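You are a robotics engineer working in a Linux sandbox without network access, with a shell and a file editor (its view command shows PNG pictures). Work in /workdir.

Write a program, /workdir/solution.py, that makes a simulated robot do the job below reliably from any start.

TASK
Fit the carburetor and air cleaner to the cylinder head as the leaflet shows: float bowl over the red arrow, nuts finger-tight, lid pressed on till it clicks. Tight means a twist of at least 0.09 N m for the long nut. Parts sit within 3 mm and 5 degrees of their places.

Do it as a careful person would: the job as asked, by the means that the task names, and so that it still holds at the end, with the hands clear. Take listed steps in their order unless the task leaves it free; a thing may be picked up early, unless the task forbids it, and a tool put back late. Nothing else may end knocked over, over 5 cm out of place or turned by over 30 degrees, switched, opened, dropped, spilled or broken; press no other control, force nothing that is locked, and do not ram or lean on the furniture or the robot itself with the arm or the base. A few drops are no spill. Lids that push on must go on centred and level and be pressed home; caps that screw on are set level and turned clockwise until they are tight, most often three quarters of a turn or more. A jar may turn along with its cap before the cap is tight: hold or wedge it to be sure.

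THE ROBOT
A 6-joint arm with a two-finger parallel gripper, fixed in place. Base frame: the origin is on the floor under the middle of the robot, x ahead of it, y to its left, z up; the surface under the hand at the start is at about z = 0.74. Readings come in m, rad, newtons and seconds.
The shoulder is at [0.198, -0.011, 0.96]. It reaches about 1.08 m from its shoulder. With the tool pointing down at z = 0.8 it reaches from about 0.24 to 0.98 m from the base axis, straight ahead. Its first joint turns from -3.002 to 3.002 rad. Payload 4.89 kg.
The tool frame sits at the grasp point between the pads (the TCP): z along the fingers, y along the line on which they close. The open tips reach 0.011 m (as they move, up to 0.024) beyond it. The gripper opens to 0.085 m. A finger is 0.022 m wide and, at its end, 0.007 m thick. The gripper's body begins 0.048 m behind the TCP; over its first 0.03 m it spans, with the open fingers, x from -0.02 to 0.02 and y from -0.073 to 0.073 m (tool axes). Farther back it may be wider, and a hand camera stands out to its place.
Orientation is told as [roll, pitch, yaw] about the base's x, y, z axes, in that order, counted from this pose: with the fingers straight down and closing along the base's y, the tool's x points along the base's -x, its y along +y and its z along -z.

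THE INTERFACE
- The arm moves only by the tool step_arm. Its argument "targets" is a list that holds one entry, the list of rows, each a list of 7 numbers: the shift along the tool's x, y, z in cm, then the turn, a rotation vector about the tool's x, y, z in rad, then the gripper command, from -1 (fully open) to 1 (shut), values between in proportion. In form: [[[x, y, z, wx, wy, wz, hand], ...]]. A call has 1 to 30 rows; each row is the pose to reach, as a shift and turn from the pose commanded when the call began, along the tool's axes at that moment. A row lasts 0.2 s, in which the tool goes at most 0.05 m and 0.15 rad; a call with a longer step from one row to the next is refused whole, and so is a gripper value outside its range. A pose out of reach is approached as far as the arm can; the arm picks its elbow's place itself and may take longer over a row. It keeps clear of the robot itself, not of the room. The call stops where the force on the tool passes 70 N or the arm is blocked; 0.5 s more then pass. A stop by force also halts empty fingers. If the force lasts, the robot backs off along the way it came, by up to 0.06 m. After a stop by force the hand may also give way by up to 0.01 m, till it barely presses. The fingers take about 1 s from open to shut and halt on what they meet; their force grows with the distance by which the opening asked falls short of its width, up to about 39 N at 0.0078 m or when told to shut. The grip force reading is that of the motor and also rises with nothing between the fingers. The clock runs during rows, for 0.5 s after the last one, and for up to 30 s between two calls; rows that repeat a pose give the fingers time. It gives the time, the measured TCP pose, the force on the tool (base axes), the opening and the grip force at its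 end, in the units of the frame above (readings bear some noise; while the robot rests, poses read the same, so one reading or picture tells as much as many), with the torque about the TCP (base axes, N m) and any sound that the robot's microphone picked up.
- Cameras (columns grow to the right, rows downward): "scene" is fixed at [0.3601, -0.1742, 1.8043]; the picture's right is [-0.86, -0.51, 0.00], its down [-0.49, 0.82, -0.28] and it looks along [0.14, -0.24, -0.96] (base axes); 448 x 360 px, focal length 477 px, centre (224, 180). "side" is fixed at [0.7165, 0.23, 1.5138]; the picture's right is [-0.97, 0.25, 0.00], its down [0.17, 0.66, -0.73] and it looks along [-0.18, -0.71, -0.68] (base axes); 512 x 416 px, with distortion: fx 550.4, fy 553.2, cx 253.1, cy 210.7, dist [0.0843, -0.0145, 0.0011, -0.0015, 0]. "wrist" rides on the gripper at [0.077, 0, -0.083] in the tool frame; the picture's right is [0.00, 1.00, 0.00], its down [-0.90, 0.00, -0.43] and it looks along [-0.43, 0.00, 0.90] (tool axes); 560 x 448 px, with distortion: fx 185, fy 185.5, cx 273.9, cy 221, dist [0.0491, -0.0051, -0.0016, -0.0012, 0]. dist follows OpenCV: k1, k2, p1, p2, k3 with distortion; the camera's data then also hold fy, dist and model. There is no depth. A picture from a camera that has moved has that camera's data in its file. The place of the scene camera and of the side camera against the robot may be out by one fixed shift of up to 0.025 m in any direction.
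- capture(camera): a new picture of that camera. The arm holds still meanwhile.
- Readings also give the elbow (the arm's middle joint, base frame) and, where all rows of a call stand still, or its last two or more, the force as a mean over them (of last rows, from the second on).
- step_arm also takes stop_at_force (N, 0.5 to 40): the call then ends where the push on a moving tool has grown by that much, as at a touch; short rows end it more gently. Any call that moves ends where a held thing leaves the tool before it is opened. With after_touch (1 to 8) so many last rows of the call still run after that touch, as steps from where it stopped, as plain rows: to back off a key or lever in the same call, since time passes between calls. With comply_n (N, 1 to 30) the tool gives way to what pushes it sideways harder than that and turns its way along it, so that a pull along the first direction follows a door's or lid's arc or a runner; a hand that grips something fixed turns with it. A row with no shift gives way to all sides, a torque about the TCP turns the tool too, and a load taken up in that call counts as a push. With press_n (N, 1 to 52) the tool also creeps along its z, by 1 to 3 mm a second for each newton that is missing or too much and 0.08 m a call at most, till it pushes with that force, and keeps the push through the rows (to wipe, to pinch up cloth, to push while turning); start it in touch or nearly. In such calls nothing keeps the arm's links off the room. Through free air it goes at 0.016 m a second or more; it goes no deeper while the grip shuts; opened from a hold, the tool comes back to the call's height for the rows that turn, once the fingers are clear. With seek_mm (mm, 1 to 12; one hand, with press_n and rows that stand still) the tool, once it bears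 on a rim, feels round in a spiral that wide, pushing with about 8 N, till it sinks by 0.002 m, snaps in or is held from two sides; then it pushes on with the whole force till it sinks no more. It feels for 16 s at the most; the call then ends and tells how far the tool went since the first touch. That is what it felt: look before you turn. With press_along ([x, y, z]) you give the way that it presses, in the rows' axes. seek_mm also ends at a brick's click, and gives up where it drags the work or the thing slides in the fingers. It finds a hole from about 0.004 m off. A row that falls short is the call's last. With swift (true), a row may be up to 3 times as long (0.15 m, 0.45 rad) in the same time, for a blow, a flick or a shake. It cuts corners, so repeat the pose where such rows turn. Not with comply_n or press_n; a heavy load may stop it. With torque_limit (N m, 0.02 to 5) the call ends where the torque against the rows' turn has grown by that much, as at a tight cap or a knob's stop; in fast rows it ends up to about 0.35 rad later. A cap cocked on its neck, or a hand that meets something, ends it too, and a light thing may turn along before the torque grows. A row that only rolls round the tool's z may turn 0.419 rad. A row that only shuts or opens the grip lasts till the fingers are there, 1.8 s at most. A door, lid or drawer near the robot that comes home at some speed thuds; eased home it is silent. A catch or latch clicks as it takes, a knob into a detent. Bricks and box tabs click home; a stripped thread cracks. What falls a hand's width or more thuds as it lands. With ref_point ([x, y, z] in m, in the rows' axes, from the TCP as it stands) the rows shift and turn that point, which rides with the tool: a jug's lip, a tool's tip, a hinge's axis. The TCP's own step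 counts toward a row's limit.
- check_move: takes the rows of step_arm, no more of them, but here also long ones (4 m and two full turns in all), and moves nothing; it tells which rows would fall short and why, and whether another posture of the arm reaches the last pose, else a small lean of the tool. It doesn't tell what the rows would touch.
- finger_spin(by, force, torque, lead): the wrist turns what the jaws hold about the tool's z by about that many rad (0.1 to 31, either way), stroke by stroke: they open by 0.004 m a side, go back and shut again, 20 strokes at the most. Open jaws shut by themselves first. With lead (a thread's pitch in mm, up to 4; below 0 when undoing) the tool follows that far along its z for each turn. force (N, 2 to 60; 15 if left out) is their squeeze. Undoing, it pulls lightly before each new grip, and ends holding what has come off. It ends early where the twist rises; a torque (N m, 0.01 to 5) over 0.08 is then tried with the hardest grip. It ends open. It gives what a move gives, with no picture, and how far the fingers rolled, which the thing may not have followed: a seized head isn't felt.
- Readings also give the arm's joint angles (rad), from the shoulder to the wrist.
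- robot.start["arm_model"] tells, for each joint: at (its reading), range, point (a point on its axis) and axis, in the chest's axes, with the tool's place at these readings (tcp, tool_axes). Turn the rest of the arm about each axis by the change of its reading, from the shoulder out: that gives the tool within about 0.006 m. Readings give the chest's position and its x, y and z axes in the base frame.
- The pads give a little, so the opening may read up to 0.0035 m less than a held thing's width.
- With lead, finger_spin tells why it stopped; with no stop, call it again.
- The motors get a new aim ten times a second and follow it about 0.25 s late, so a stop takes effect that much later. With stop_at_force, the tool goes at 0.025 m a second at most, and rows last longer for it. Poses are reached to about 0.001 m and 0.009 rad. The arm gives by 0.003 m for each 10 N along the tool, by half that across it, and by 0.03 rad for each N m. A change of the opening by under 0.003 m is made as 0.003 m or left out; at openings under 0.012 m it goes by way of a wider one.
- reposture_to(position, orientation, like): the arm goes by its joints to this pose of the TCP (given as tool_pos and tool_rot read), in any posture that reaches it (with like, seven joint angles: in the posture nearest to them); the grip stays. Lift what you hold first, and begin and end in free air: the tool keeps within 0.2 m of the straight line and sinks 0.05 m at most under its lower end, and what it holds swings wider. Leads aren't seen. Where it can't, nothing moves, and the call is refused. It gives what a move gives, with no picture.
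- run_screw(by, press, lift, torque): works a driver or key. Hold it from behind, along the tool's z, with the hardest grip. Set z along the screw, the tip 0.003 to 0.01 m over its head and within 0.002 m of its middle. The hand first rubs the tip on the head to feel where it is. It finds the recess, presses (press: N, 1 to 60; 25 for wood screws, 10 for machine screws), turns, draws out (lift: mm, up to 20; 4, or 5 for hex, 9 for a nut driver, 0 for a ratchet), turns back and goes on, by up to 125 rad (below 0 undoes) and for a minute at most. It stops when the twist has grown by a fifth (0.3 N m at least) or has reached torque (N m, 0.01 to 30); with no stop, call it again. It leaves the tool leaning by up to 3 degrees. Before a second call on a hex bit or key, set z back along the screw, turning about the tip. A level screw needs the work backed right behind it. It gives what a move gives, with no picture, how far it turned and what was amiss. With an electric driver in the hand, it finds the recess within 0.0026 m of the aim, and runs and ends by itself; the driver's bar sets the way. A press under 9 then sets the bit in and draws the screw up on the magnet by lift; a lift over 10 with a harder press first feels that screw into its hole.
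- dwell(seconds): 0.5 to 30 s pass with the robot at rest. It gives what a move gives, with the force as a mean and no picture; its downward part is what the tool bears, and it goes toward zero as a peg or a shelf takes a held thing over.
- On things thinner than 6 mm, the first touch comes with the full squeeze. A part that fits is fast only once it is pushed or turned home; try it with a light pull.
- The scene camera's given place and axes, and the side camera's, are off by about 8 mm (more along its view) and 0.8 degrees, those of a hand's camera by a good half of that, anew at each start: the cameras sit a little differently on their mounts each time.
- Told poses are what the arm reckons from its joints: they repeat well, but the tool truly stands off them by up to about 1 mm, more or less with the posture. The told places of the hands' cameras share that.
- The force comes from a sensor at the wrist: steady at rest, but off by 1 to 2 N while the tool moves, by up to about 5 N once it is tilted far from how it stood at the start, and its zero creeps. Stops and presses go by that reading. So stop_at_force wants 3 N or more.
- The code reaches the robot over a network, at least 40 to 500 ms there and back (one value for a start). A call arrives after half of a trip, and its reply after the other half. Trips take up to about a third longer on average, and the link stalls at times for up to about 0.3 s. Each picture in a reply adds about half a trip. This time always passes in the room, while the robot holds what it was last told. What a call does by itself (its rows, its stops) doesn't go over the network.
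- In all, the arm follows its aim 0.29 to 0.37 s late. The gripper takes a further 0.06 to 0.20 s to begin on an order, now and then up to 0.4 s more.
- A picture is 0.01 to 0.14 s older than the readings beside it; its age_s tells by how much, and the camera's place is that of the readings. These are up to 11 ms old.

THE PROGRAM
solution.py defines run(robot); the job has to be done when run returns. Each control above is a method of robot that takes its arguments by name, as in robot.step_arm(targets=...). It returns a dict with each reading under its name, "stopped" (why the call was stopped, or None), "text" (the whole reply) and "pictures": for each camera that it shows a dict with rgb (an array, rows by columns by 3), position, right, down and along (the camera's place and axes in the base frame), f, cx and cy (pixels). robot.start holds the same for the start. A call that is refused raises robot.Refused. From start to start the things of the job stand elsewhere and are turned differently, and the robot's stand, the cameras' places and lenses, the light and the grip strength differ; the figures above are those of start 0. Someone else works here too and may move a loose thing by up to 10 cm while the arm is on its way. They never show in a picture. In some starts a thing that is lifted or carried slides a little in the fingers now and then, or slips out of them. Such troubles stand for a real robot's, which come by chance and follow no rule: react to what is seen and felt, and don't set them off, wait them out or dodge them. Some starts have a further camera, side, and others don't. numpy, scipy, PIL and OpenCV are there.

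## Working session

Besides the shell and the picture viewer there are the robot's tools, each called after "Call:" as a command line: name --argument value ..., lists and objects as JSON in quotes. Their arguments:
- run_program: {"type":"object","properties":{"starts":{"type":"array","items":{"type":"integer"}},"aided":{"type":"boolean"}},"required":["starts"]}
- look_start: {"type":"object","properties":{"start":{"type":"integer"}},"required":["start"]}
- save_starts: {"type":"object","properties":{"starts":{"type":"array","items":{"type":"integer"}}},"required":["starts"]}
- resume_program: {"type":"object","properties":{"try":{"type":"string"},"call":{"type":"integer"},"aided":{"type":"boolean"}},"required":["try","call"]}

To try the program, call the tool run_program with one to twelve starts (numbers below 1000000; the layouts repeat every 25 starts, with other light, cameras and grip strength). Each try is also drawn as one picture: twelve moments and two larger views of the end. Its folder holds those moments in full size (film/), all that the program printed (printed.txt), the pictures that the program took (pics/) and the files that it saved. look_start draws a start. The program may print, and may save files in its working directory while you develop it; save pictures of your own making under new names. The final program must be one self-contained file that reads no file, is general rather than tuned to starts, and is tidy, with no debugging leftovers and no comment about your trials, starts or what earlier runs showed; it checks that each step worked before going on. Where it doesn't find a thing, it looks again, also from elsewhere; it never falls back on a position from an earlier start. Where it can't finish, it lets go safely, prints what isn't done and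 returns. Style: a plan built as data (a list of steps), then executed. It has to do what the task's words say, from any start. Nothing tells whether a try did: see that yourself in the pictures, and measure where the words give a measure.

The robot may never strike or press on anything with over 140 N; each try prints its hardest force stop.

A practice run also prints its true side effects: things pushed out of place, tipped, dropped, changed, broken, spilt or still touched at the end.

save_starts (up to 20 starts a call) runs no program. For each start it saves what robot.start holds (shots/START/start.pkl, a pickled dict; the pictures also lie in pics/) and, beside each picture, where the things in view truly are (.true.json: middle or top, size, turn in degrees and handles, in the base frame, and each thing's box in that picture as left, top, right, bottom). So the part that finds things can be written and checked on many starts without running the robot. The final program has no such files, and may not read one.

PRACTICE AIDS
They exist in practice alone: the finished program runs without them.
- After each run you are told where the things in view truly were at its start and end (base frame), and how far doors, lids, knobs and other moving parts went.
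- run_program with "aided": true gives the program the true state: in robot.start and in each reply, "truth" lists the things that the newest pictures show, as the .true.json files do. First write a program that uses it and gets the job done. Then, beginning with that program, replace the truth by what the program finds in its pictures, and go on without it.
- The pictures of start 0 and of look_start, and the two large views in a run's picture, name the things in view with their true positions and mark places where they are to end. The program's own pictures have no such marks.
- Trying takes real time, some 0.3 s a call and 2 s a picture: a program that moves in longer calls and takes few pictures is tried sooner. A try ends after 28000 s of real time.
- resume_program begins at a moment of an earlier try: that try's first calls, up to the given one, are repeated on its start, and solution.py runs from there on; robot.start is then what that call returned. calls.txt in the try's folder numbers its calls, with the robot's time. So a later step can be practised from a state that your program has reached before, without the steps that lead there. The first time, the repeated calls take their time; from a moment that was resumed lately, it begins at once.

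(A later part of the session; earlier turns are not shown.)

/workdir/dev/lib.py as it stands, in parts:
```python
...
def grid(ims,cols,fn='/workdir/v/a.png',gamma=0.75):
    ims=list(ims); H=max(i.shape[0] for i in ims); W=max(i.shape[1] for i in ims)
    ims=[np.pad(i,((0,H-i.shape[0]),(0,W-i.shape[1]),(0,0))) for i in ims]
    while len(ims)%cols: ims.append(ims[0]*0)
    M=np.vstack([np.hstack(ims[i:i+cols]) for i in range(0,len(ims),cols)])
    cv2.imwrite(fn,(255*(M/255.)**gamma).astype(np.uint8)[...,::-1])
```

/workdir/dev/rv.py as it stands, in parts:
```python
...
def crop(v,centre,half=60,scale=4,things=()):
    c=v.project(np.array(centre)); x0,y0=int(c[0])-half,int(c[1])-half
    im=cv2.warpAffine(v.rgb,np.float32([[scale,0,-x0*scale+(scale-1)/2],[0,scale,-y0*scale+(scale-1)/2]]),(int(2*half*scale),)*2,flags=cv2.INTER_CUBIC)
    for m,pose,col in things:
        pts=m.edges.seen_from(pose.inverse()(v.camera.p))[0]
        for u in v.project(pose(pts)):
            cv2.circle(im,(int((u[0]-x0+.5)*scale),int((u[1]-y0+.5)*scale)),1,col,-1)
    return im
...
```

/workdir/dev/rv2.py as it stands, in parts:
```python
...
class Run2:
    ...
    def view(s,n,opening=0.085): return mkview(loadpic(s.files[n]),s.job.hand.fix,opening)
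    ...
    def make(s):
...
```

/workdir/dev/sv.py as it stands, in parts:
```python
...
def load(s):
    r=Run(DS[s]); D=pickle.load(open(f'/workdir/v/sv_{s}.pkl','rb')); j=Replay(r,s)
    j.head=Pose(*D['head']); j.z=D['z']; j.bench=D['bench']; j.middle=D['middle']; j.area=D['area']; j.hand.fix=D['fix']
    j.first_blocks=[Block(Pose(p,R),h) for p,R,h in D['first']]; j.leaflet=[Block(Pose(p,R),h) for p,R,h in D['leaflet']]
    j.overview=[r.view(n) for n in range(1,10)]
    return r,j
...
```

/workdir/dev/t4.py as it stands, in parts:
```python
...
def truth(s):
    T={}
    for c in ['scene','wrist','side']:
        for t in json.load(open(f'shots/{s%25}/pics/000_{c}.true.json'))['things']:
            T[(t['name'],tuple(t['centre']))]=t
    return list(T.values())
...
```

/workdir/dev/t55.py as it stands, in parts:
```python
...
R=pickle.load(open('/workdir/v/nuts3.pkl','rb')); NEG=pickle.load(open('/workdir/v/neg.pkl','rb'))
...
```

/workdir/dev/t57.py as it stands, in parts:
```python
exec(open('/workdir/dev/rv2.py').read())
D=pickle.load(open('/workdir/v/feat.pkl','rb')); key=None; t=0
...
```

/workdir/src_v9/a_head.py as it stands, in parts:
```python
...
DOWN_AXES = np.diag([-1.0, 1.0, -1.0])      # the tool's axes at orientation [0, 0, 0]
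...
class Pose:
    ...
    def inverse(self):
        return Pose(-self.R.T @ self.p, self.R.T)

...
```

Call:
run_program --starts '[1000,1001,1002,1003,1004,1005,1006,1007,1008,1009,1010,1011]'

```text
start 1000: the program ran to its end; ended at 1393 s after 567 calls; force stops 0; side effects: none; picture: runs/071_start1000/film.png
truly, at the start (base frame, m): port gasket middle [0.648, -0.263, 0.755], turned -125.0 degrees; insulator block middle [0.844, -0.29, 0.747], turned -170.0 degrees; carburetor gasket middle [0.702, -0.299, 0.755], turned -125.0 degrees; carburetor middle [0.54, -0.23, 0.766], turned -161.0 degrees; spacer plate middle [0.755, -0.336, 0.756], turned -125.0 degrees; air cleaner base middle [0.354, -0.468, 0.746], turned -21.0 degrees; pleated filter middle [0.525, -0.573, 0.754], turned -55.0 degrees; foam pad middle [0.211, -0.57, 0.744], turned 56.0 degrees; long nut middle [0.599, -0.481, 0.747], turned -63.0 degrees; long nut middle [0.311, -0.68, 0.747], turned 88.0 degrees; air cleaner lid middle [0.358, -0.793, 0.761], turned 115.0 degrees; gasket stand middle [0.702, -0.299, 0.747], turned -125.0 degrees
truly, at the end (base frame, m): port gasket middle [0.577, -0.364, 0.805], turned -135.0 degrees; insulator block middle [0.584, -0.373, 0.812], turned -135.0 degrees; carburetor gasket middle [0.576, -0.364, 0.82], turned -136.0 degrees; carburetor middle [0.565, -0.358, 0.847], turned -135.0 degrees; spacer plate middle [0.577, -0.365, 0.875], turned -135.0 degrees; air cleaner base middle [0.575, -0.364, 0.883], turned -135.0 degrees; pleated filter middle [0.575, -0.365, 0.895], turned -134.0 degrees; foam pad middle [0.576, -0.365, 0.913], turned 45.0 degrees; long nut middle [0.561, -0.379, 0.89], turned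 77.0 degrees; long nut middle [0.591, -0.349, 0.89], turned 74.0 degrees; air cleaner lid middle [0.575, -0.364, 0.902], turned 45.0 degrees; gasket stand middle [0.702, -0.299, 0.747], turned -125.0 degrees; carburetor leaflet middle [0.795, -0.634, 0.873], turned -135.0 degrees
port gasket: fitted
insulator block: fitted
carburetor gasket: fitted
carburetor: fitted
spacer plate: fitted
air cleaner base: fitted
long nut: fitted
long nut: fitted
pleated filter: fitted
foam pad: fitted
air cleaner lid: fitted

start 1001: the program ran to its end; ended at 1421 s after 638 calls; force stops 0; side effects: none; picture: runs/071_start1001/film.png
truly, at the start (base frame, m): port gasket middle [0.72, 0.372, 0.755], turned -112.0 degrees; insulator block middle [0.895, 0.551, 0.747], turned -127.0 degrees; carburetor gasket middle [0.781, 0.349, 0.755], turned -112.0 degrees; carburetor middle [0.624, 0.369, 0.766], turned 27.0 degrees; spacer plate middle [0.841, 0.325, 0.756], turned -112.0 degrees; air cleaner base middle [0.595, 0.065, 0.746], turned 101.0 degrees; pleated filter middle [0.732, -0.136, 0.754], turned 63.0 degrees; foam pad middle [0.929, 0.018, 0.744], turned -144.0 degrees; long nut middle [0.856, 0.159, 0.747], turned 16.0 degrees; long nut middle [0.852, -0.066, 0.747], turned 75.0 degrees; air cleaner lid middle [0.955, -0.19, 0.761], turned -51.0 degrees
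truly, at the end (base frame, m): port gasket middle [0.765, 0.199, 0.805], turned -90.0 degrees; insulator block middle [0.778, 0.2, 0.812], turned -91.0 degrees; carburetor gasket middle [0.765, 0.2, 0.82], turned -90.0 degrees; carburetor middle [0.752, 0.197, 0.847], turned -91.0 degrees; spacer plate middle [0.766, 0.2, 0.875], turned -90.0 degrees; air cleaner base middle [0.766, 0.2, 0.883], turned -90.0 degrees; pleated filter middle [0.766, 0.2, 0.895], turned 90.0 degrees; foam pad middle [0.765, 0.2, 0.913], turned -89.0 degrees; long nut middle [0.765, 0.178, 0.89], turned 166.0 degrees; long nut middle [0.765, 0.221, 0.89], turned 138.0 degrees; air cleaner lid middle [0.766, 0.2, 0.902], turned -90.0 degrees; gasket stand middle [0.78, 0.349, 0.747], turned -112.0 degrees; carburetor leaflet middle [1.113, 0.109, 0.873], turned -91.0 degrees
port gasket: fitted
insulator block: fitted
carburetor gasket: fitted
carburetor: it is no longer where it was seen
carburetor: fitted
spacer plate: fitted
air cleaner base: fitted
long nut: fitted
long nut: fitted
pleated filter: fitted
foam pad: fitted
air cleaner lid: fitted

start 1002: the program ran to its end; ended at 1695 s after 813 calls; force stops 0; side effects: none; picture: runs/071_start1002/film.png
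truly, at the start (base frame, m): port gasket middle [0.521, 0.274, 0.755], turned -56.0 degrees; insulator block middle [0.717, 0.516, 0.747], turned 90.0 degrees; carburetor gasket middle [0.575, 0.31, 0.755], turned -56.0 degrees; carburetor middle [0.725, 0.198, 0.766], turned 2.0 degrees; spacer plate middle [0.628, 0.347, 0.756], turned -56.0 degrees; air cleaner base middle [0.496, -0.013, 0.746], turned 93.0 degrees; pleated filter middle [0.733, 0.068, 0.754], turned -136.0 degrees; foam pad middle [0.438, -0.213, 0.744], turned 27.0 degrees; long nut middle [0.752, -0.185, 0.747], turned 27.0 degrees; long nut middle [0.613, -0.297, 0.747], turned 111.0 degrees; air cleaner lid middle [0.817, -0.296, 0.761], turned 163.0 degrees; carburetor leaflet middle [0.955, 0.027, 0.873], turned -87.0 degrees
truly, at the end (base frame, m): port gasket middle [0.615, 0.15, 0.805], turned -91.0 degrees; insulator block middle [0.627, 0.15, 0.812], turned -90.0 degrees; carburetor gasket middle [0.615, 0.15, 0.82], turned -90.0 degrees; carburetor middle [0.603, 0.147, 0.847], turned -90.0 degrees; spacer plate middle [0.615, 0.15, 0.875], turned -91.0 degrees; air cleaner base middle [0.614, 0.15, 0.883], turned -90.0 degrees; pleated filter middle [0.615, 0.15, 0.895], turned -90.0 degrees; foam pad middle [0.616, 0.15, 0.913], turned 90.0 degrees; long nut middle [0.615, 0.129, 0.89], turned -100.0 degrees; long nut middle [0.615, 0.172, 0.89], turned -126.0 degrees; air cleaner lid middle [0.614, 0.15, 0.902], turned -90.0 degrees; gasket stand middle [0.574, 0.31, 0.747], turned -56.0 degrees; carburetor leaflet middle [0.955, 0.027, 0.873], turned -87.0 degrees
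port gasket: fitted
insulator block: fitted
carburetor gasket: fitted
carburetor: fitted
spacer plate: fitted
air cleaner base: fitted
long nut: fitted
long nut: fitted
pleated filter: it slipped in the fingers
pleated filter: fitted
foam pad: fitted
air cleaner lid: fitted

start 1003: the program ran to its end; ended at 1418 s after 600 calls; force stops 0; side effects: none; picture: runs/071_start1003/film.png
truly, at the start (base frame, m): port gasket middle [0.778, -0.296, 0.755], turned -136.0 degrees; insulator block middle [0.696, -0.248, 0.747], turned -14.0 degrees; carburetor gasket middle [0.823, -0.343, 0.755], turned -136.0 degrees; carburetor middle [0.936, -0.221, 0.766], turned 31.0 degrees; spacer plate middle [0.869, -0.39, 0.756], turned -136.0 degrees; air cleaner base middle [0.481, -0.584, 0.746], turned 105.0 degrees; pleated filter middle [0.252, -0.679, 0.754], turned -84.0 degrees; foam pad middle [0.279, -0.446, 0.744], turned -13.0 degrees; long nut middle [0.433, -0.829, 0.747], turned 43.0 degrees; long nut middle [0.441, -0.71, 0.747], turned -10.0 degrees; air cleaner lid middle [0.515, -0.875, 0.761], turned -138.0 degrees
truly, at the end (base frame, m): port gasket middle [0.682, -0.399, 0.805], turned -135.0 degrees; insulator block middle [0.691, -0.408, 0.812], turned -135.0 degrees; carburetor gasket middle [0.683, -0.399, 0.82], turned -135.0 degrees; carburetor middle [0.672, -0.393, 0.847], turned -136.0 degrees; spacer plate middle [0.683, -0.4, 0.875], turned -135.0 degrees; air cleaner base middle [0.683, -0.4, 0.883], turned -135.0 degrees; pleated filter middle [0.683, -0.4, 0.895], turned 45.0 degrees; foam pad middle [0.683, -0.399, 0.913], turned 45.0 degrees; long nut middle [0.698, -0.384, 0.89], turned 114.0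 degrees; long nut middle [0.667, -0.415, 0.89], turned 119.0 degrees; air cleaner lid middle [0.683, -0.4, 0.902], turned 44.0 degrees; gasket stand middle [0.823, -0.343, 0.747], turned -136.0 degrees; carburetor leaflet middle [0.794, -0.691, 0.873], turned -130.0 degrees
port gasket: fitted
insulator block: fitted
carburetor gasket: fitted
carburetor: fitted
spacer plate: fitted
air cleaner base: fitted
long nut: fitted
long nut: fitted
pleated filter: fitted
foam pad: fitted
air cleaner lid: it slipped in the fingers
air cleaner lid: fitted

start 1004: the program ran to its end; ended at 2147 s after 1003 calls; force stops 0; side effects: none; picture: runs/071_start1004/film.png
truly, at the start (base frame, m): port gasket middle [0.57, 0.306, 0.755], turned -109.0 degrees; insulator block middle [0.705, 0.428, 0.747], turned 104.0 degrees; carburetor gasket middle [0.632, 0.285, 0.755], turned -109.0 degrees; carburetor middle [0.847, 0.478, 0.766], turned 62.0 degrees; spacer plate middle [0.693, 0.264, 0.756], turned -109.0 degrees; air cleaner base middle [0.529, 0.048, 0.746], turned -157.0 degrees; pleated filter middle [0.871, -0.347, 0.754], turned 22.0 degrees; foam pad middle [0.574, -0.27, 0.744], turned -157.0 degrees; long nut middle [0.791, 0.101, 0.747], turned 102.0 degrees; long nut middle [0.735, -0.05, 0.747], turned 58.0 degrees; air cleaner lid middle [0.792, -0.165, 0.761], turned -96.0 degrees
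truly, at the end (base frame, m): port gasket middle [0.665, 0.15, 0.805], turned -90.0 degrees; insulator block middle [0.677, 0.15, 0.812], turned -90.0 degrees; carburetor gasket middle [0.665, 0.15, 0.82], turned -89.0 degrees; carburetor middle [0.653, 0.147, 0.847], turned -90.0 degrees; spacer plate middle [0.666, 0.15, 0.875], turned -90.0 degrees; air cleaner base middle [0.664, 0.15, 0.883], turned -90.0 degrees; pleated filter middle [0.664, 0.151, 0.895], turned 90.0 degrees; foam pad middle [0.665, 0.15, 0.913], turned -90.0 degrees; long nut middle [0.665, 0.129, 0.89], turned 141.0 degrees; long nut middle [0.665, 0.172, 0.89], turned 127.0 degrees; air cleaner lid middle [0.664, 0.15, 0.902], turned 90.0 degrees; gasket stand middle [0.631, 0.285, 0.747], turned -109.0 degrees; carburetor leaflet middle [0.98, 0.135, 0.873], turned -82.0 degrees
port gasket: fitted
insulator block: it does not go on
insulator block: fitted
carburetor gasket: fitted
carburetor: fitted
spacer plate: fitted
air cleaner base: it slipped in the fingers
air cleaner base: fitted
long nut: fitted
long nut: it slipped in the fingers
long nut: fitted
pleated filter: it does not go on
pleated filter: fitted
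foam pad: fitted
air cleaner lid: fitted

start 1005: the program ran to its end; ended at 1629 s after 636 calls; force stops 0; side effects: none; picture: runs/071_start1005/film.png
truly, at the start (base frame, m): port gasket middle [0.655, 0.564, 0.755], turned -97.0 degrees; insulator block middle [0.829, 0.29, 0.747], turned -45.0 degrees; carburetor gasket middle [0.72, 0.556, 0.755], turned -97.0 degrees; carburetor middle [0.934, 0.622, 0.766], turned 161.0 degrees; spacer plate middle [0.784, 0.548, 0.756], turned -97.0 degrees; air cleaner base middle [0.562, 0.237, 0.746], turned -109.0 degrees; pleated filter middle [0.862, -0.062, 0.754], turned -93.0 degrees; foam pad middle [0.563, 0.387, 0.744], turned 78.0 degrees; long nut middle [0.565, 0.061, 0.747], turned 52.0 degrees; long nut middle [0.67, 0.161, 0.747], turned -151.0 degrees; air cleaner lid middle [0.767, 0.151, 0.761], turned 125.0 degrees
truly, at the end (base frame, m): port gasket middle [0.715, 0.35, 0.805], turned -90.0 degrees; insulator block middle [0.727, 0.35, 0.812], turned -90.0 degrees; carburetor gasket middle [0.715, 0.35, 0.82], turned -90.0 degrees; carburetor middle [0.702, 0.347, 0.847], turned -90.0 degrees; spacer plate middle [0.715, 0.35, 0.875], turned -90.0 degrees; air cleaner base middle [0.716, 0.35, 0.883], turned -90.0 degrees; pleated filter middle [0.716, 0.349, 0.895], turned 90.0 degrees; foam pad middle [0.716, 0.349, 0.913], turned 90.0 degrees; long nut middle [0.715, 0.371, 0.89], turned 155.0 degrees; long nut middle [0.715, 0.328, 0.89], turned -170.0 degrees; air cleaner lid middle [0.716, 0.35, 0.902], turned -90.0 degrees; gasket stand middle [0.719, 0.556, 0.747], turned -97.0 degrees; carburetor leaflet middle [1.062, 0.286, 0.873], turned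 -90.0 degrees
port gasket: fitted
insulator block: fitted
carburetor gasket: fitted
carburetor: fitted
spacer plate: fitted
air cleaner base: fitted
long nut: fitted
long nut: it slipped in the fingers
long nut: it slipped in the fingers
long nut: fitted
pleated filter: fitted
foam pad: fitted
air cleaner lid: fitted

start 1006: the program ran to its end; ended at 1559 s after 658 calls; force stops 0; side effects: none; picture: runs/071_start1006/film.png
truly, at the start (base frame, m): port gasket middle [0.711, 0.474, 0.755], turned -94.0 degrees; insulator block middle [0.538, 0.426, 0.747], turned -31.0 degrees; carburetor gasket middle [0.776, 0.47, 0.755], turned -94.0 degrees; carburetor middle [0.912, 0.568, 0.766], turned 168.0 degrees; spacer plate middle [0.841, 0.466, 0.756], turned -94.0 degrees; air cleaner base middle [0.536, 0.251, 0.746], turned 123.0 degrees; pleated filter middle [0.831, -0.072, 0.754], turned 112.0 degrees; foam pad middle [0.66, 0.144, 0.744], turned 72.0 degrees; long nut middle [0.832, 0.366, 0.747], turned -140.0 degrees; long nut middle [0.731, -0.03, 0.747], turned -112.0 degrees; air cleaner lid middle [0.879, 0.073, 0.761], turned -79.0 degrees
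truly, at the end (base frame, m): port gasket middle [0.715, 0.35, 0.805], turned -89.0 degrees; insulator block middle [0.727, 0.349, 0.812], turned -91.0 degrees; carburetor gasket middle [0.716, 0.35, 0.82], turned -89.0 degrees; carburetor middle [0.703, 0.347, 0.847], turned -90.0 degrees; spacer plate middle [0.715, 0.349, 0.875], turned -90.0 degrees; air cleaner base middle [0.715, 0.349, 0.883], turned -90.0 degrees; pleated filter middle [0.714, 0.349, 0.895], turned -90.0 degrees; foam pad middle [0.715, 0.35, 0.913], turned 90.0 degrees; long nut middle [0.715, 0.328, 0.89], turned -178.0 degrees; long nut middle [0.715, 0.371, 0.89], turned 155.0 degrees; air cleaner lid middle [0.715, 0.349, 0.902], turned 90.0 degrees; gasket stand middle [0.775, 0.471, 0.747], turned -94.0 degrees; carburetor leaflet middle [1.059, 0.27, 0.873], turned -90.0 degrees
port gasket: fitted
insulator block: fitted
carburetor gasket: fitted
carburetor: fitted
spacer plate: fitted
air cleaner base: fitted
long nut: fitted
long nut: fitted
pleated filter: fitted
foam pad: it slipped in the fingers
foam pad: fitted
air cleaner lid: fitted

start 1007: the program ran to its end; ended at 2941 s after 1416 calls; force stops 0; side effects: none; picture: runs/071_start1007/film.png
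truly, at the start (base frame, m): port gasket middle [0.805, -0.19, 0.755], turned -159.0 degrees; insulator block middle [1.043, -0.268, 0.747], turned 126.0 degrees; carburetor gasket middle [0.829, -0.251, 0.755], turned -159.0 degrees; carburetor middle [0.964, -0.406, 0.766], turned 44.0 degrees; spacer plate middle [0.852, -0.311, 0.756], turned -159.0 degrees; air cleaner base middle [0.527, -0.613, 0.746], turned 167.0 degrees; pleated filter middle [0.381, -0.722, 0.754], turned 94.0 degrees; foam pad middle [0.809, -0.509, 0.744], turned -1.0 degrees; long nut middle [0.486, -0.709, 0.747], turned 151.0 degrees; long nut middle [0.502, -0.889, 0.747], turned 92.0 degrees; air cleaner lid middle [0.464, -0.386, 0.761], turned 111.0 degrees
truly, at the end (base frame, m): port gasket middle [0.682, -0.4, 0.805], turned -134.0 degrees; insulator block middle [0.691, -0.408, 0.812], turned -134.0 degrees; carburetor gasket middle [0.682, -0.4, 0.82], turned -135.0 degrees; carburetor middle [0.672, -0.393, 0.847], turned -136.0 degrees; spacer plate middle [0.683, -0.4, 0.875], turned -135.0 degrees; air cleaner base middle [0.682, -0.4, 0.883], turned -135.0 degrees; pleated filter middle [0.681, -0.401, 0.895], turned -135.0 degrees; foam pad middle [0.683, -0.401, 0.913], turned 46.0 degrees; long nut middle [0.698, -0.384, 0.89], turned 94.0 degrees; long nut middle [0.667, -0.415, 0.89], turned 123.0 degrees; air cleaner lid middle [0.682, -0.4, 0.902], turned -135.0 degrees; gasket stand middle [0.829, -0.25, 0.747], turned -159.0 degrees; carburetor leaflet middle [0.869, -0.705, 0.873], turned -135.0 degrees
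port gasket: fitted
insulator block: it does not go on
insulator block: it does not go on
insulator block: it does not go on
insulator block: it does not go on
insulator block: fitted
carburetor gasket: fitted
carburetor: fitted
spacer plate: fitted
air cleaner base: fitted
long nut: fitted
long nut: fitted
pleated filter: it slipped in the fingers
pleated filter: fitted
foam pad: fitted
air cleaner lid: fitted

start 1008: the program ran to its end; ended at 1737 s after 693 calls; force stops 0; side effects: none; picture: runs/071_start1008/film.png
truly, at the start (base frame, m): port gasket middle [0.573, 0.493, 0.755], turned -104.0 degrees; insulator block middle [0.662, 0.706, 0.747], turned 6.0 degrees; carburetor gasket middle [0.636, 0.477, 0.755], turned -104.0 degrees; carburetor middle [0.707, 0.607, 0.766], turned 107.0 degrees; spacer plate middle [0.699, 0.461, 0.756], turned -104.0 degrees; air cleaner base middle [0.487, 0.343, 0.746], turned 102.0 degrees; pleated filter middle [0.593, 0.091, 0.754], turned -46.0 degrees; foam pad middle [0.718, 0.118, 0.744], turned -88.0 degrees; long nut middle [0.643, 0.218, 0.747], turned 94.0 degrees; long nut middle [0.841, -0.019, 0.747], turned -21.0 degrees; air cleaner lid middle [0.637, -0.078, 0.761], turned -133.0 degrees
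truly, at the end (base frame, m): port gasket middle [0.615, 0.349, 0.805], turned -90.0 degrees; insulator block middle [0.627, 0.35, 0.812], turned -90.0 degrees; carburetor gasket middle [0.616, 0.35, 0.82], turned -89.0 degrees; carburetor middle [0.602, 0.347, 0.847], turned -91.0 degrees; spacer plate middle [0.615, 0.35, 0.875], turned -90.0 degrees; air cleaner base middle [0.615, 0.35, 0.883], turned 90.0 degrees; pleated filter middle [0.615, 0.35, 0.895], turned 90.0 degrees; foam pad middle [0.615, 0.35, 0.913], turned 90.0 degrees; long nut middle [0.615, 0.371, 0.89], turned -9.0 degrees; long nut middle [0.615, 0.328, 0.89], turned 154.0 degrees; air cleaner lid middle [0.615, 0.35, 0.902], turned -90.0 degrees; gasket stand middle [0.636, 0.477, 0.747], turned -104.0 degrees; carburetor leaflet middle [0.96, 0.286, 0.873], turned -91.0 degrees
port gasket: fitted
insulator block: fitted
carburetor gasket: fitted
carburetor: fitted
spacer plate: fitted
air cleaner base: fitted
long nut: it slipped in the fingers
long nut: fitted
long nut: fitted
pleated filter: fitted
foam pad: fitted
air cleaner lid: fitted

start 1009: the program ran to its end; ended at 1449 s after 663 calls; force stops 0; side effects: none; picture: runs/071_start1009/film.png
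truly, at the start (base frame, m): port gasket middle [0.749, -0.174, 0.755], turned -145.0 degrees; insulator block middle [0.888, -0.164, 0.747], turned -53.0 degrees; carburetor gasket middle [0.786, -0.228, 0.755], turned -145.0 degrees; carburetor middle [0.784, -0.046, 0.766], turned 142.0 degrees; spacer plate middle [0.824, -0.281, 0.756], turned -145.0 degrees; air cleaner base middle [0.611, -0.417, 0.746], turned 135.0 degrees; pleated filter middle [0.501, -0.569, 0.754], turned -74.0 degrees; foam pad middle [0.351, -0.347, 0.744], turned 62.0 degrees; long nut middle [0.55, -0.514, 0.747], turned 0.0 degrees; long nut middle [0.58, -0.723, 0.747], turned 159.0 degrees; air cleaner lid middle [0.481, -0.742, 0.761], turned 149.0 degrees
truly, at the end (base frame, m): port gasket middle [0.647, -0.293, 0.805], turned -135.0 degrees; insulator block middle [0.655, -0.302, 0.812], turned -136.0 degrees; carburetor gasket middle [0.647, -0.294, 0.82], turned -135.0 degrees; carburetor middle [0.636, -0.286, 0.847], turned -134.0 degrees; spacer plate middle [0.647, -0.294, 0.875], turned -134.0 degrees; air cleaner base middle [0.647, -0.294, 0.883], turned -136.0 degrees; pleated filter middle [0.647, -0.295, 0.895], turned 45.0 degrees; foam pad middle [0.646, -0.294, 0.913], turned -135.0 degrees; long nut middle [0.662, -0.278, 0.89], turned 93.0 degrees; long nut middle [0.632, -0.309, 0.89], turned 94.0 degrees; air cleaner lid middle [0.647, -0.294, 0.902], turned -135.0 degrees; gasket stand middle [0.786, -0.227, 0.747], turned -145.0 degrees; carburetor leaflet middle [0.83, -0.594, 0.873], turned -135.0 degrees
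port gasket: fitted
insulator block: fitted
carburetor gasket: fitted
carburetor: fitted
spacer plate: fitted
air cleaner base: fitted
long nut: fitted
long nut: fitted
pleated filter: fitted
foam pad: fitted
air cleaner lid: fitted

start 1010: the program ran to its end; ended at 1439 s after 582 calls; force stops 0; side effects: none; picture: runs/071_start1010/film.png
truly, at the start (base frame, m): port gasket middle [0.754, -0.137, 0.755], turned -142.0 degrees; insulator block middle [0.726, -0.029, 0.747], turned -139.0 degrees; carburetor gasket middle [0.794, -0.188, 0.755], turned -142.0 degrees; carburetor middle [0.92, -0.133, 0.766], turned 132.0 degrees; spacer plate middle [0.834, -0.24, 0.756], turned -142.0 degrees; air cleaner base middle [0.359, -0.587, 0.746], turned -175.0 degrees; pleated filter middle [0.561, -0.342, 0.754], turned 126.0 degrees; foam pad middle [0.646, -0.493, 0.744], turned -96.0 degrees; long nut middle [0.488, -0.438, 0.747], turned 2.0 degrees; long nut middle [0.554, -0.613, 0.747], turned -100.0 degrees; air cleaner lid middle [0.506, -0.74, 0.761], turned -141.0 degrees; gasket stand middle [0.794, -0.188, 0.747], turned -142.0 degrees
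truly, at the end (base frame, m): port gasket middle [0.718, -0.294, 0.805], turned -135.0 degrees; insulator block middle [0.727, -0.302, 0.812], turned -134.0 degrees; carburetor gasket middle [0.718, -0.294, 0.82], turned -134.0 degrees; carburetor middle [0.706, -0.287, 0.847], turned -135.0 degrees; spacer plate middle [0.718, -0.293, 0.875], turned 45.0 degrees; air cleaner base middle [0.717, -0.294, 0.883], turned -135.0 degrees; pleated filter middle [0.718, -0.293, 0.895], turned -135.0 degrees; foam pad middle [0.718, -0.294, 0.913], turned 45.0 degrees; long nut middle [0.703, -0.309, 0.89], turned 126.0 degrees; long nut middle [0.733, -0.278, 0.89], turned 108.0 degrees; air cleaner lid middle [0.717, -0.294, 0.902], turned 45.0 degrees; gasket stand middle [0.794, -0.188, 0.747], turned -142.0 degrees; carburetor leaflet middle [0.894, -0.599, 0.873], turned -135.0 degrees
port gasket: fitted
insulator block: fitted
carburetor gasket: fitted
carburetor: fitted
spacer plate: fitted
air cleaner base: fitted
long nut: fitted
long nut: fitted
pleated filter: fitted
foam pad: fitted
air cleaner lid: fitted

start 1011: the program ran to its end; ended at 1370 s after 539 calls; force stops 0; side effects: none; picture: runs/071_start1011/film.png
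truly, at the start (base frame, m): port gasket middle [0.398, 0.589, 0.755], turned -35.0 degrees; insulator block middle [0.285, 0.688, 0.747], turned 2.0 degrees; carburetor gasket middle [0.435, 0.642, 0.755], turned -35.0 degrees; carburetor middle [0.38, 0.834, 0.766], turned 131.0 degrees; spacer plate middle [0.473, 0.695, 0.756], turned -35.0 degrees; air cleaner base middle [0.649, 0.257, 0.746], turned -149.0 degrees; pleated filter middle [0.786, 0.22, 0.754], turned 142.0 degrees; foam pad middle [0.546, 0.595, 0.744], turned 148.0 degrees; long nut middle [0.704, 0.384, 0.747], turned 127.0 degrees; long nut middle [0.61, 0.452, 0.747], turned 145.0 degrees; air cleaner lid middle [0.809, 0.354, 0.761], turned -49.0 degrees
truly, at the end (base frame, m): port gasket middle [0.47, 0.471, 0.805], turned -46.0 degrees; insulator block middle [0.479, 0.479, 0.812], turned -45.0 degrees; carburetor gasket middle [0.471, 0.47, 0.82], turned -46.0 degrees; carburetor middle [0.463, 0.46, 0.847], turned -45.0 degrees; spacer plate middle [0.47, 0.471, 0.875], turned -45.0 degrees; air cleaner base middle [0.47, 0.47, 0.883], turned 135.0 degrees; pleated filter middle [0.47, 0.471, 0.895], turned 135.0 degrees; foam pad middle [0.47, 0.47, 0.913], turned 135.0 degrees; long nut middle [0.485, 0.455, 0.89], turned 170.0 degrees; long nut middle [0.455, 0.486, 0.89], turned -32.0 degrees; air cleaner lid middle [0.47, 0.47, 0.902], turned -45.0 degrees; gasket stand middle [0.435, 0.641, 0.747], turned -35.0 degrees; carburetor leaflet middle [0.788, 0.642, 0.873], turned -43.0 degrees
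port gasket: fitted
insulator block: fitted
carburetor gasket: fitted
carburetor: fitted
spacer plate: fitted
air cleaner base: fitted
long nut: fitted
long nut: fitted
pleated filter: fitted
foam pad: fitted
air cleaner lid: fitted
```

```bash
cd /workdir && cat dev/sheet.py; ls runs/071_start1007/pics | wc -l; sed -n 1,3p runs/071_start1007/calls.txt; ls runs/071_start1007/pics/*_wrist.png | sed 's/.*\///;s/_.*//' | sort -n | tr '\n' ' '
```

```text
import sys,glob,os,json,cv2,numpy as np
d,a,b=sys.argv[1],int(sys.argv[2]),int(sys.argv[3])
fs=sorted([(int(os.path.basename(f).split('_')[0]),f) for f in glob.glob(f'/workdir/runs/{d}/pics/*_wrist.png')])
ims=[]
for n,f in fs:
    if a<=n<=b:
        im=cv2.resize(cv2.imread(f),(224,179),interpolation=cv2.INTER_AREA)
        j=json.load(open(f[:-4]+'.json')) if os.path.exists(f[:-4]+'.json') else {}
        p=j.get('position',[0,0,0])
        cv2.putText(im,f"{n} z{p[2]:.3f}",(2,12),0,.45,(0,255,255),1); ims.append(im)
while len(ims)%7: ims.append(ims[0]*0)
cv2.imwrite('/workdir/v/a.png',np.vstack([np.hstack(ims[i:i+7]) for i in range(0,len(ims),7)]))
494
1 4.2 s step_arm
2 4.5 s capture
3 7.7 s step_arm
000 002 005 007 010 012 015 017 020 022 025 029 032 036 041 047 051 053 058 076 094 097 100 101 104 109 113 115 119 129 139 148 158 168 178 188 198 207 217 227 236 246 272 275 277 281 286 290 293 298 301 303 307 324 332 341 349 357 364 371 378 387 395 399 406 414 436 438 440 444 449 453 456 461 464 466 470 480 497 505 513 522 530 538 546 554 560 568 574 582 590 608 610 612 616 621 625 627 633 636 638 642 651 667 676 684 692 700 708 716 722 728 736 744 751 759 781 783 785 788 794 798 800 805 808 810 815 824 840 848 856 864 873 881 889 897 905 920 922 925 930 935 938 940 944 968 970 973 977 983 988 991 993 998 1022 1024 1028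 1032 1037 1040 1042 1045 1061 1063 1066 1070 1075 1078 1080 1085 1102 1104 1107 1111 1115 1120 1125 1129 1131 1136 1150 1152 1166 1168 1172 1174 1175 1180 1185 1188 1190 1194 1208 1210 1224 1226 1229 1231 1237 1240 1242 1251 1253 1255 1258 1263 1267 1269 1274 1277 1279 1284 1294 1304 1314 1324 1333 1343 1352 1364 1368 1370 1374 1378 1383 1386 1388 1392 1402 1406 1408 1411 1413 1418 1421 1423 1427 1437 1447 1458 1469 1473 1475 1483 1485 
```

View /workdir/runs/071_start1007/film.png

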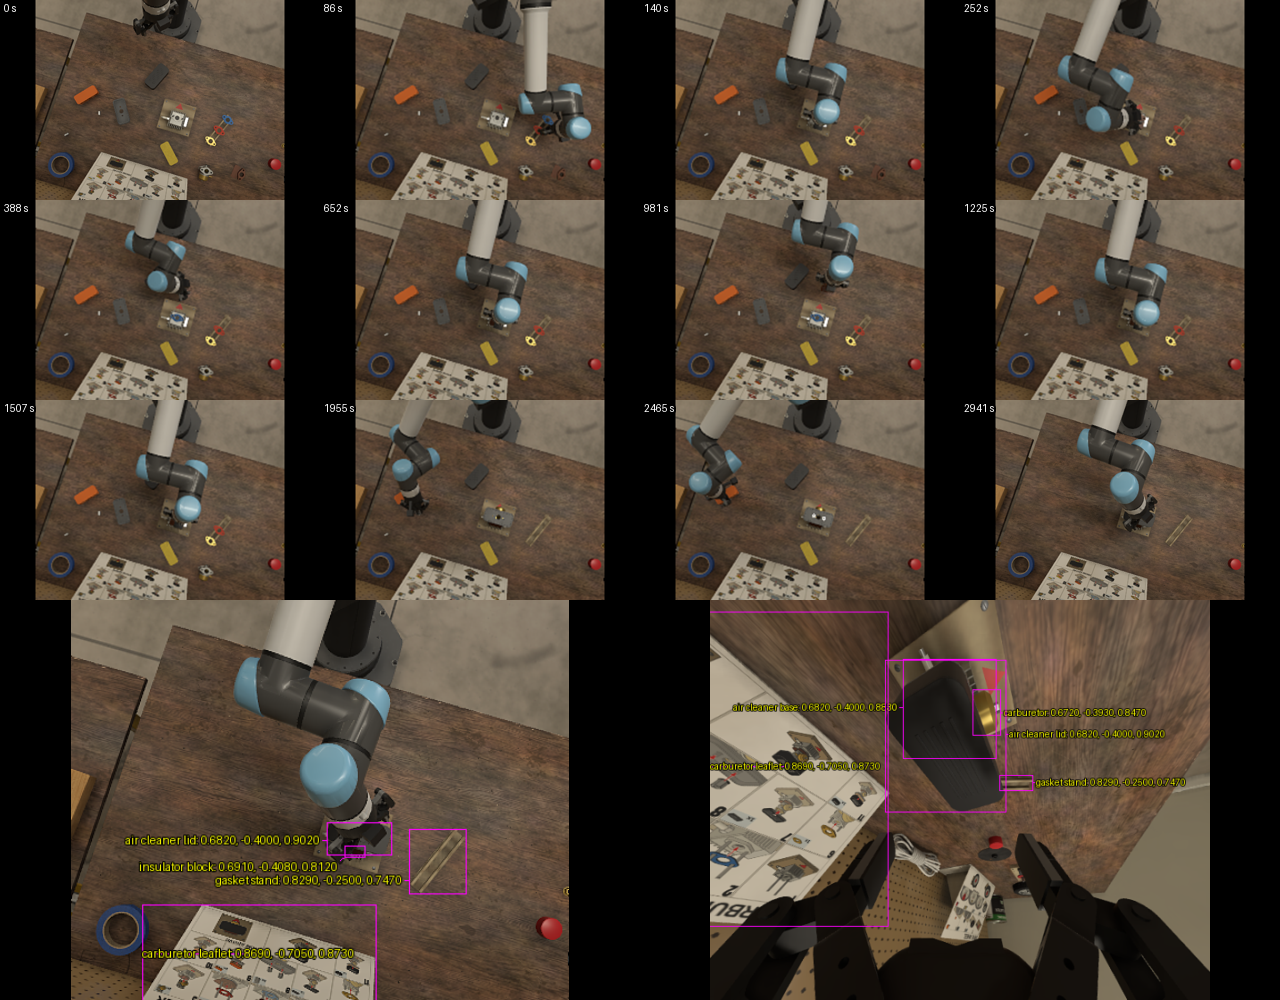

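```bash
cd /workdir && export OMP_NUM_THREADS=1 OPENBLAS_NUM_THREADS=1 && cat > dev/t58.py <<'EOF'
exec(open('/workdir/dev/rv2.py').read())
r=Run2('071_start1007'); ims=[]
for n in (100,101,109,113,115,119,129,246,275,277,286,290,293,298,301,303,307,324,414,466,470,497,642,667,815,840,935,940,944,968):
    im=cv2.imread(r.files[n])[...,::-1][60:340,110:440].copy(); im=cv2.resize(im,(220,187),interpolation=cv2.INTER_AREA)
    p=json.load(open(r.files[n][:-4]+'.json'))['position']
    cv2.putText(im,f"{n} z{p[2]:.4f}",(2,12),0,.45,(0,255,255),1); ims.append(im)
grid(ims,6,gamma=.7)
EOF
python3 dev/t58.py
```

```text
(no output)
```

View /workdir/v/a.png

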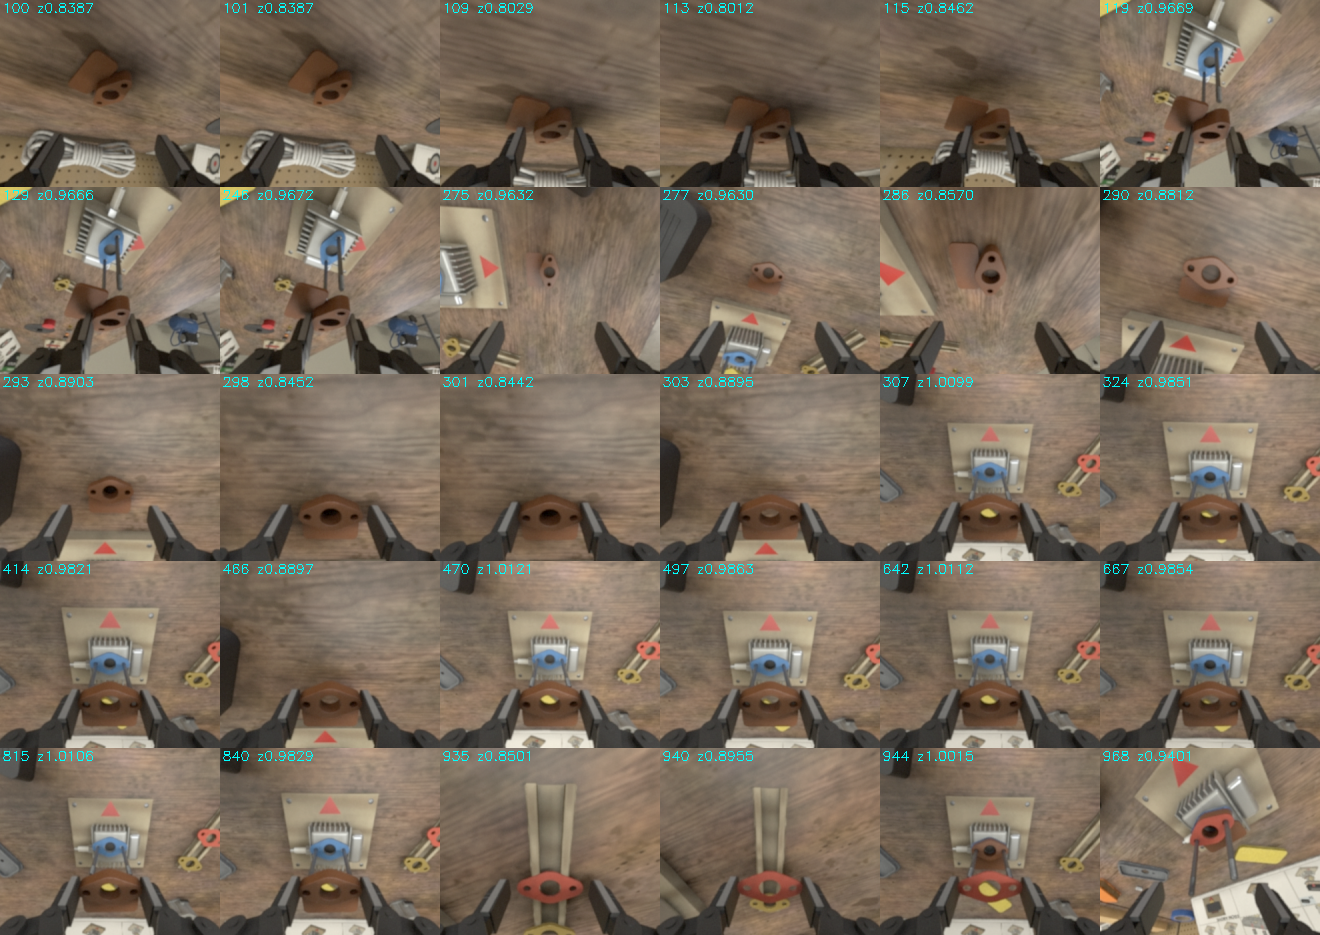

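```bash
cd /workdir && export OMP_NUM_THREADS=1 OPENBLAS_NUM_THREADS=1 && cat > dev/t59.py <<'EOF'
exec(open('/workdir/dev/rv2.py').read())
r=Run2('071_start1007'); j=r.make(); print('fix',j.hand.fix,'z',j.z,'head',j.head.p,np.degrees(j.head.yaw))
for t in truth(1007):
    if 'head' in t['name']: print(t)
ims=[]
for n in [n for n in r.ns if 50<=n<=76 or 301<=n<=414 or 808<=n<=905 or n==944]:
    v=r.view(n,.058); t=j.head.inverse()@v.tool
    print(n,(t.p*1000).round(2),np.degrees(Rotation.from_matrix(t.R@DOWN_AXES).as_euler('xyz')).round(2))
    if n in (307,324,332,341,349,357,378,395,414,815,840,905): ims.append(crop(v,v.tool([0,0,.022]),52,4))
grid(ims,3,gamma=.6)
EOF
python3 dev/t59.py; sed -n 285,335p runs/071_start1007/calls.txt | tr '\n' ';'
```

```text
fix [-0.0017 -0.0027  0.0025  0.0014  0.0034 -0.0088] z 0.739767862689441 head [ 0.6832 -0.4001  0.7397] -134.94063109799802
51 [-236.08  -61.58   27.39] [ 0.02 -0.33 65.55]
53 [-235.94  -62.21   72.3 ] [-0.2  -0.03 65.54]
58 [  0.2   -0.03 177.58] [-0.25 -0.27 89.82]
76 [ -0.24   0.3  153.75] [-0.26 -0.25 89.81]
301 [  -6.84 -156.02   21.35] [-0.07  0.04 88.93]
303 [  -7.   -155.89   66.66] [-0.08  0.03 88.91]
307 [ -0.29  -1.63 186.96] [-0.1   0.2  90.07]
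324 [ -0.35  -1.22 162.91] [-0.14 -0.37 90.07]
332 [ -0.42  -1.3  162.81] [-0.14 -0.37 90.07]
341 [ -0.13  -1.29 163.01] [-0.14 -0.37 90.07]
349 [ -1.14  -1.02 162.4 ] [-0.13 -0.36 90.08]
357 [ -0.28  -1.06 162.2 ] [-0.03 -0.29 90.01]
364 [ -0.17  -1.54 162.78] [-0.16 -0.34 90.06]
371 [ -0.35  -0.91 161.08] [-0.02 -0.2  89.95]
378 [ -0.46  -1.66 162.2 ] [-0.14 -0.36 90.05]
387 [  0.04  -1.64 161.45] [ 0.13 -0.62 89.87]
395 [ -0.18  -1.26 162.5 ] [-0.35 -0.74 89.86]
399 [  0.26  -1.32 161.18] [ 0.26 -1.09 89.82]
406 [ -0.57  -1.15 162.47] [-0.36 -0.72 89.85]
414 [ -0.54  -0.58 160.78] [-0.08 -1.02 89.73]
808 [  -9.   -157.34   21.11] [ 0.13  0.07 92.32]
810 [  -8.79 -157.54   66.08] [ 0.13  0.1  92.33]
815 [  0.27  -1.7  187.03] [-0.07  0.68 89.88]
824 [ -0.09  -2.27 187.41] [-0.12 -2.29 89.89]
840 [ -0.18  -2.23 163.48] [-0.01 -2.41 89.56]
848 [ -0.41  -2.19 162.29] [ 0.02 -2.49 89.44]
856 [  0.3   -2.03 161.61] [ 0.11 -2.5  89.44]
864 [ -0.22  -2.3  162.49] [-0.05 -2.06 89.42]
873 [ -0.01  -1.94 162.59] [-0.05 -2.06 89.43]
881 [ -0.07  -2.46 162.08] [-0.06 -2.05 88.91]
889 [  0.16  -1.67 160.81] [ 0.05 -2.   88.93]
897 [  0.04  -2.46 162.67] [-0.06 -2.04 88.94]
905 [  0.09  -2.51 162.11] [ 0.29 -2.36 88.69]
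944 [ -0.66  -0.76 178.7 ] [-0.08  0.09 90.12]
285 546.4 s step_arm;286 546.6 s capture;287 548.4 s step_arm;288 549.7 s step_arm;289 550.9 s step_arm;290 552.2 s step_arm;291 553.5 s step_arm;292 555.2 s step_arm;293 557.1 s step_arm;294 557.3 s capture;295 559.1 s step_arm;296 560.4 s step_arm;297 561.6 s step_arm;298 562.9 s step_arm;299 564.2 s step_arm;300 565.7 s step_arm;301 567.5 s step_arm;302 567.8 s capture;303 569.6 s step_arm;304 570.8 s step_arm;305 572.1 s step_arm;306 573.3 s step_arm;307 574.6 s step_arm;308 576.1 s step_arm;309 577.9 s step_arm;310 578.1 s capture;311 580.0 s step_arm;312 581.2 s step_arm;313 582.5 s step_arm;314 583.7 s step_arm;315 585.5 s step_arm;316 587.3 s step_arm;317 587.6 s capture;318 589.4 s step_arm;319 590.4 s step_arm;320 591.7 s step_arm;321 592.9 s step_arm;322 594.2 s step_arm;323 596.0 s step_arm;324 596.3 s capture;325 598.1 s step_arm;326 599.4 s step_arm;327 600.6 s step_arm;328 602.0 s step_arm;329 603.6 s step_arm;330 605.5 s step_arm;331 605.7 s capture;332 607.5 s step_arm;333 608.6 s step_arm;334 609.9 s step_arm;335 611.1 s step_arm;
```

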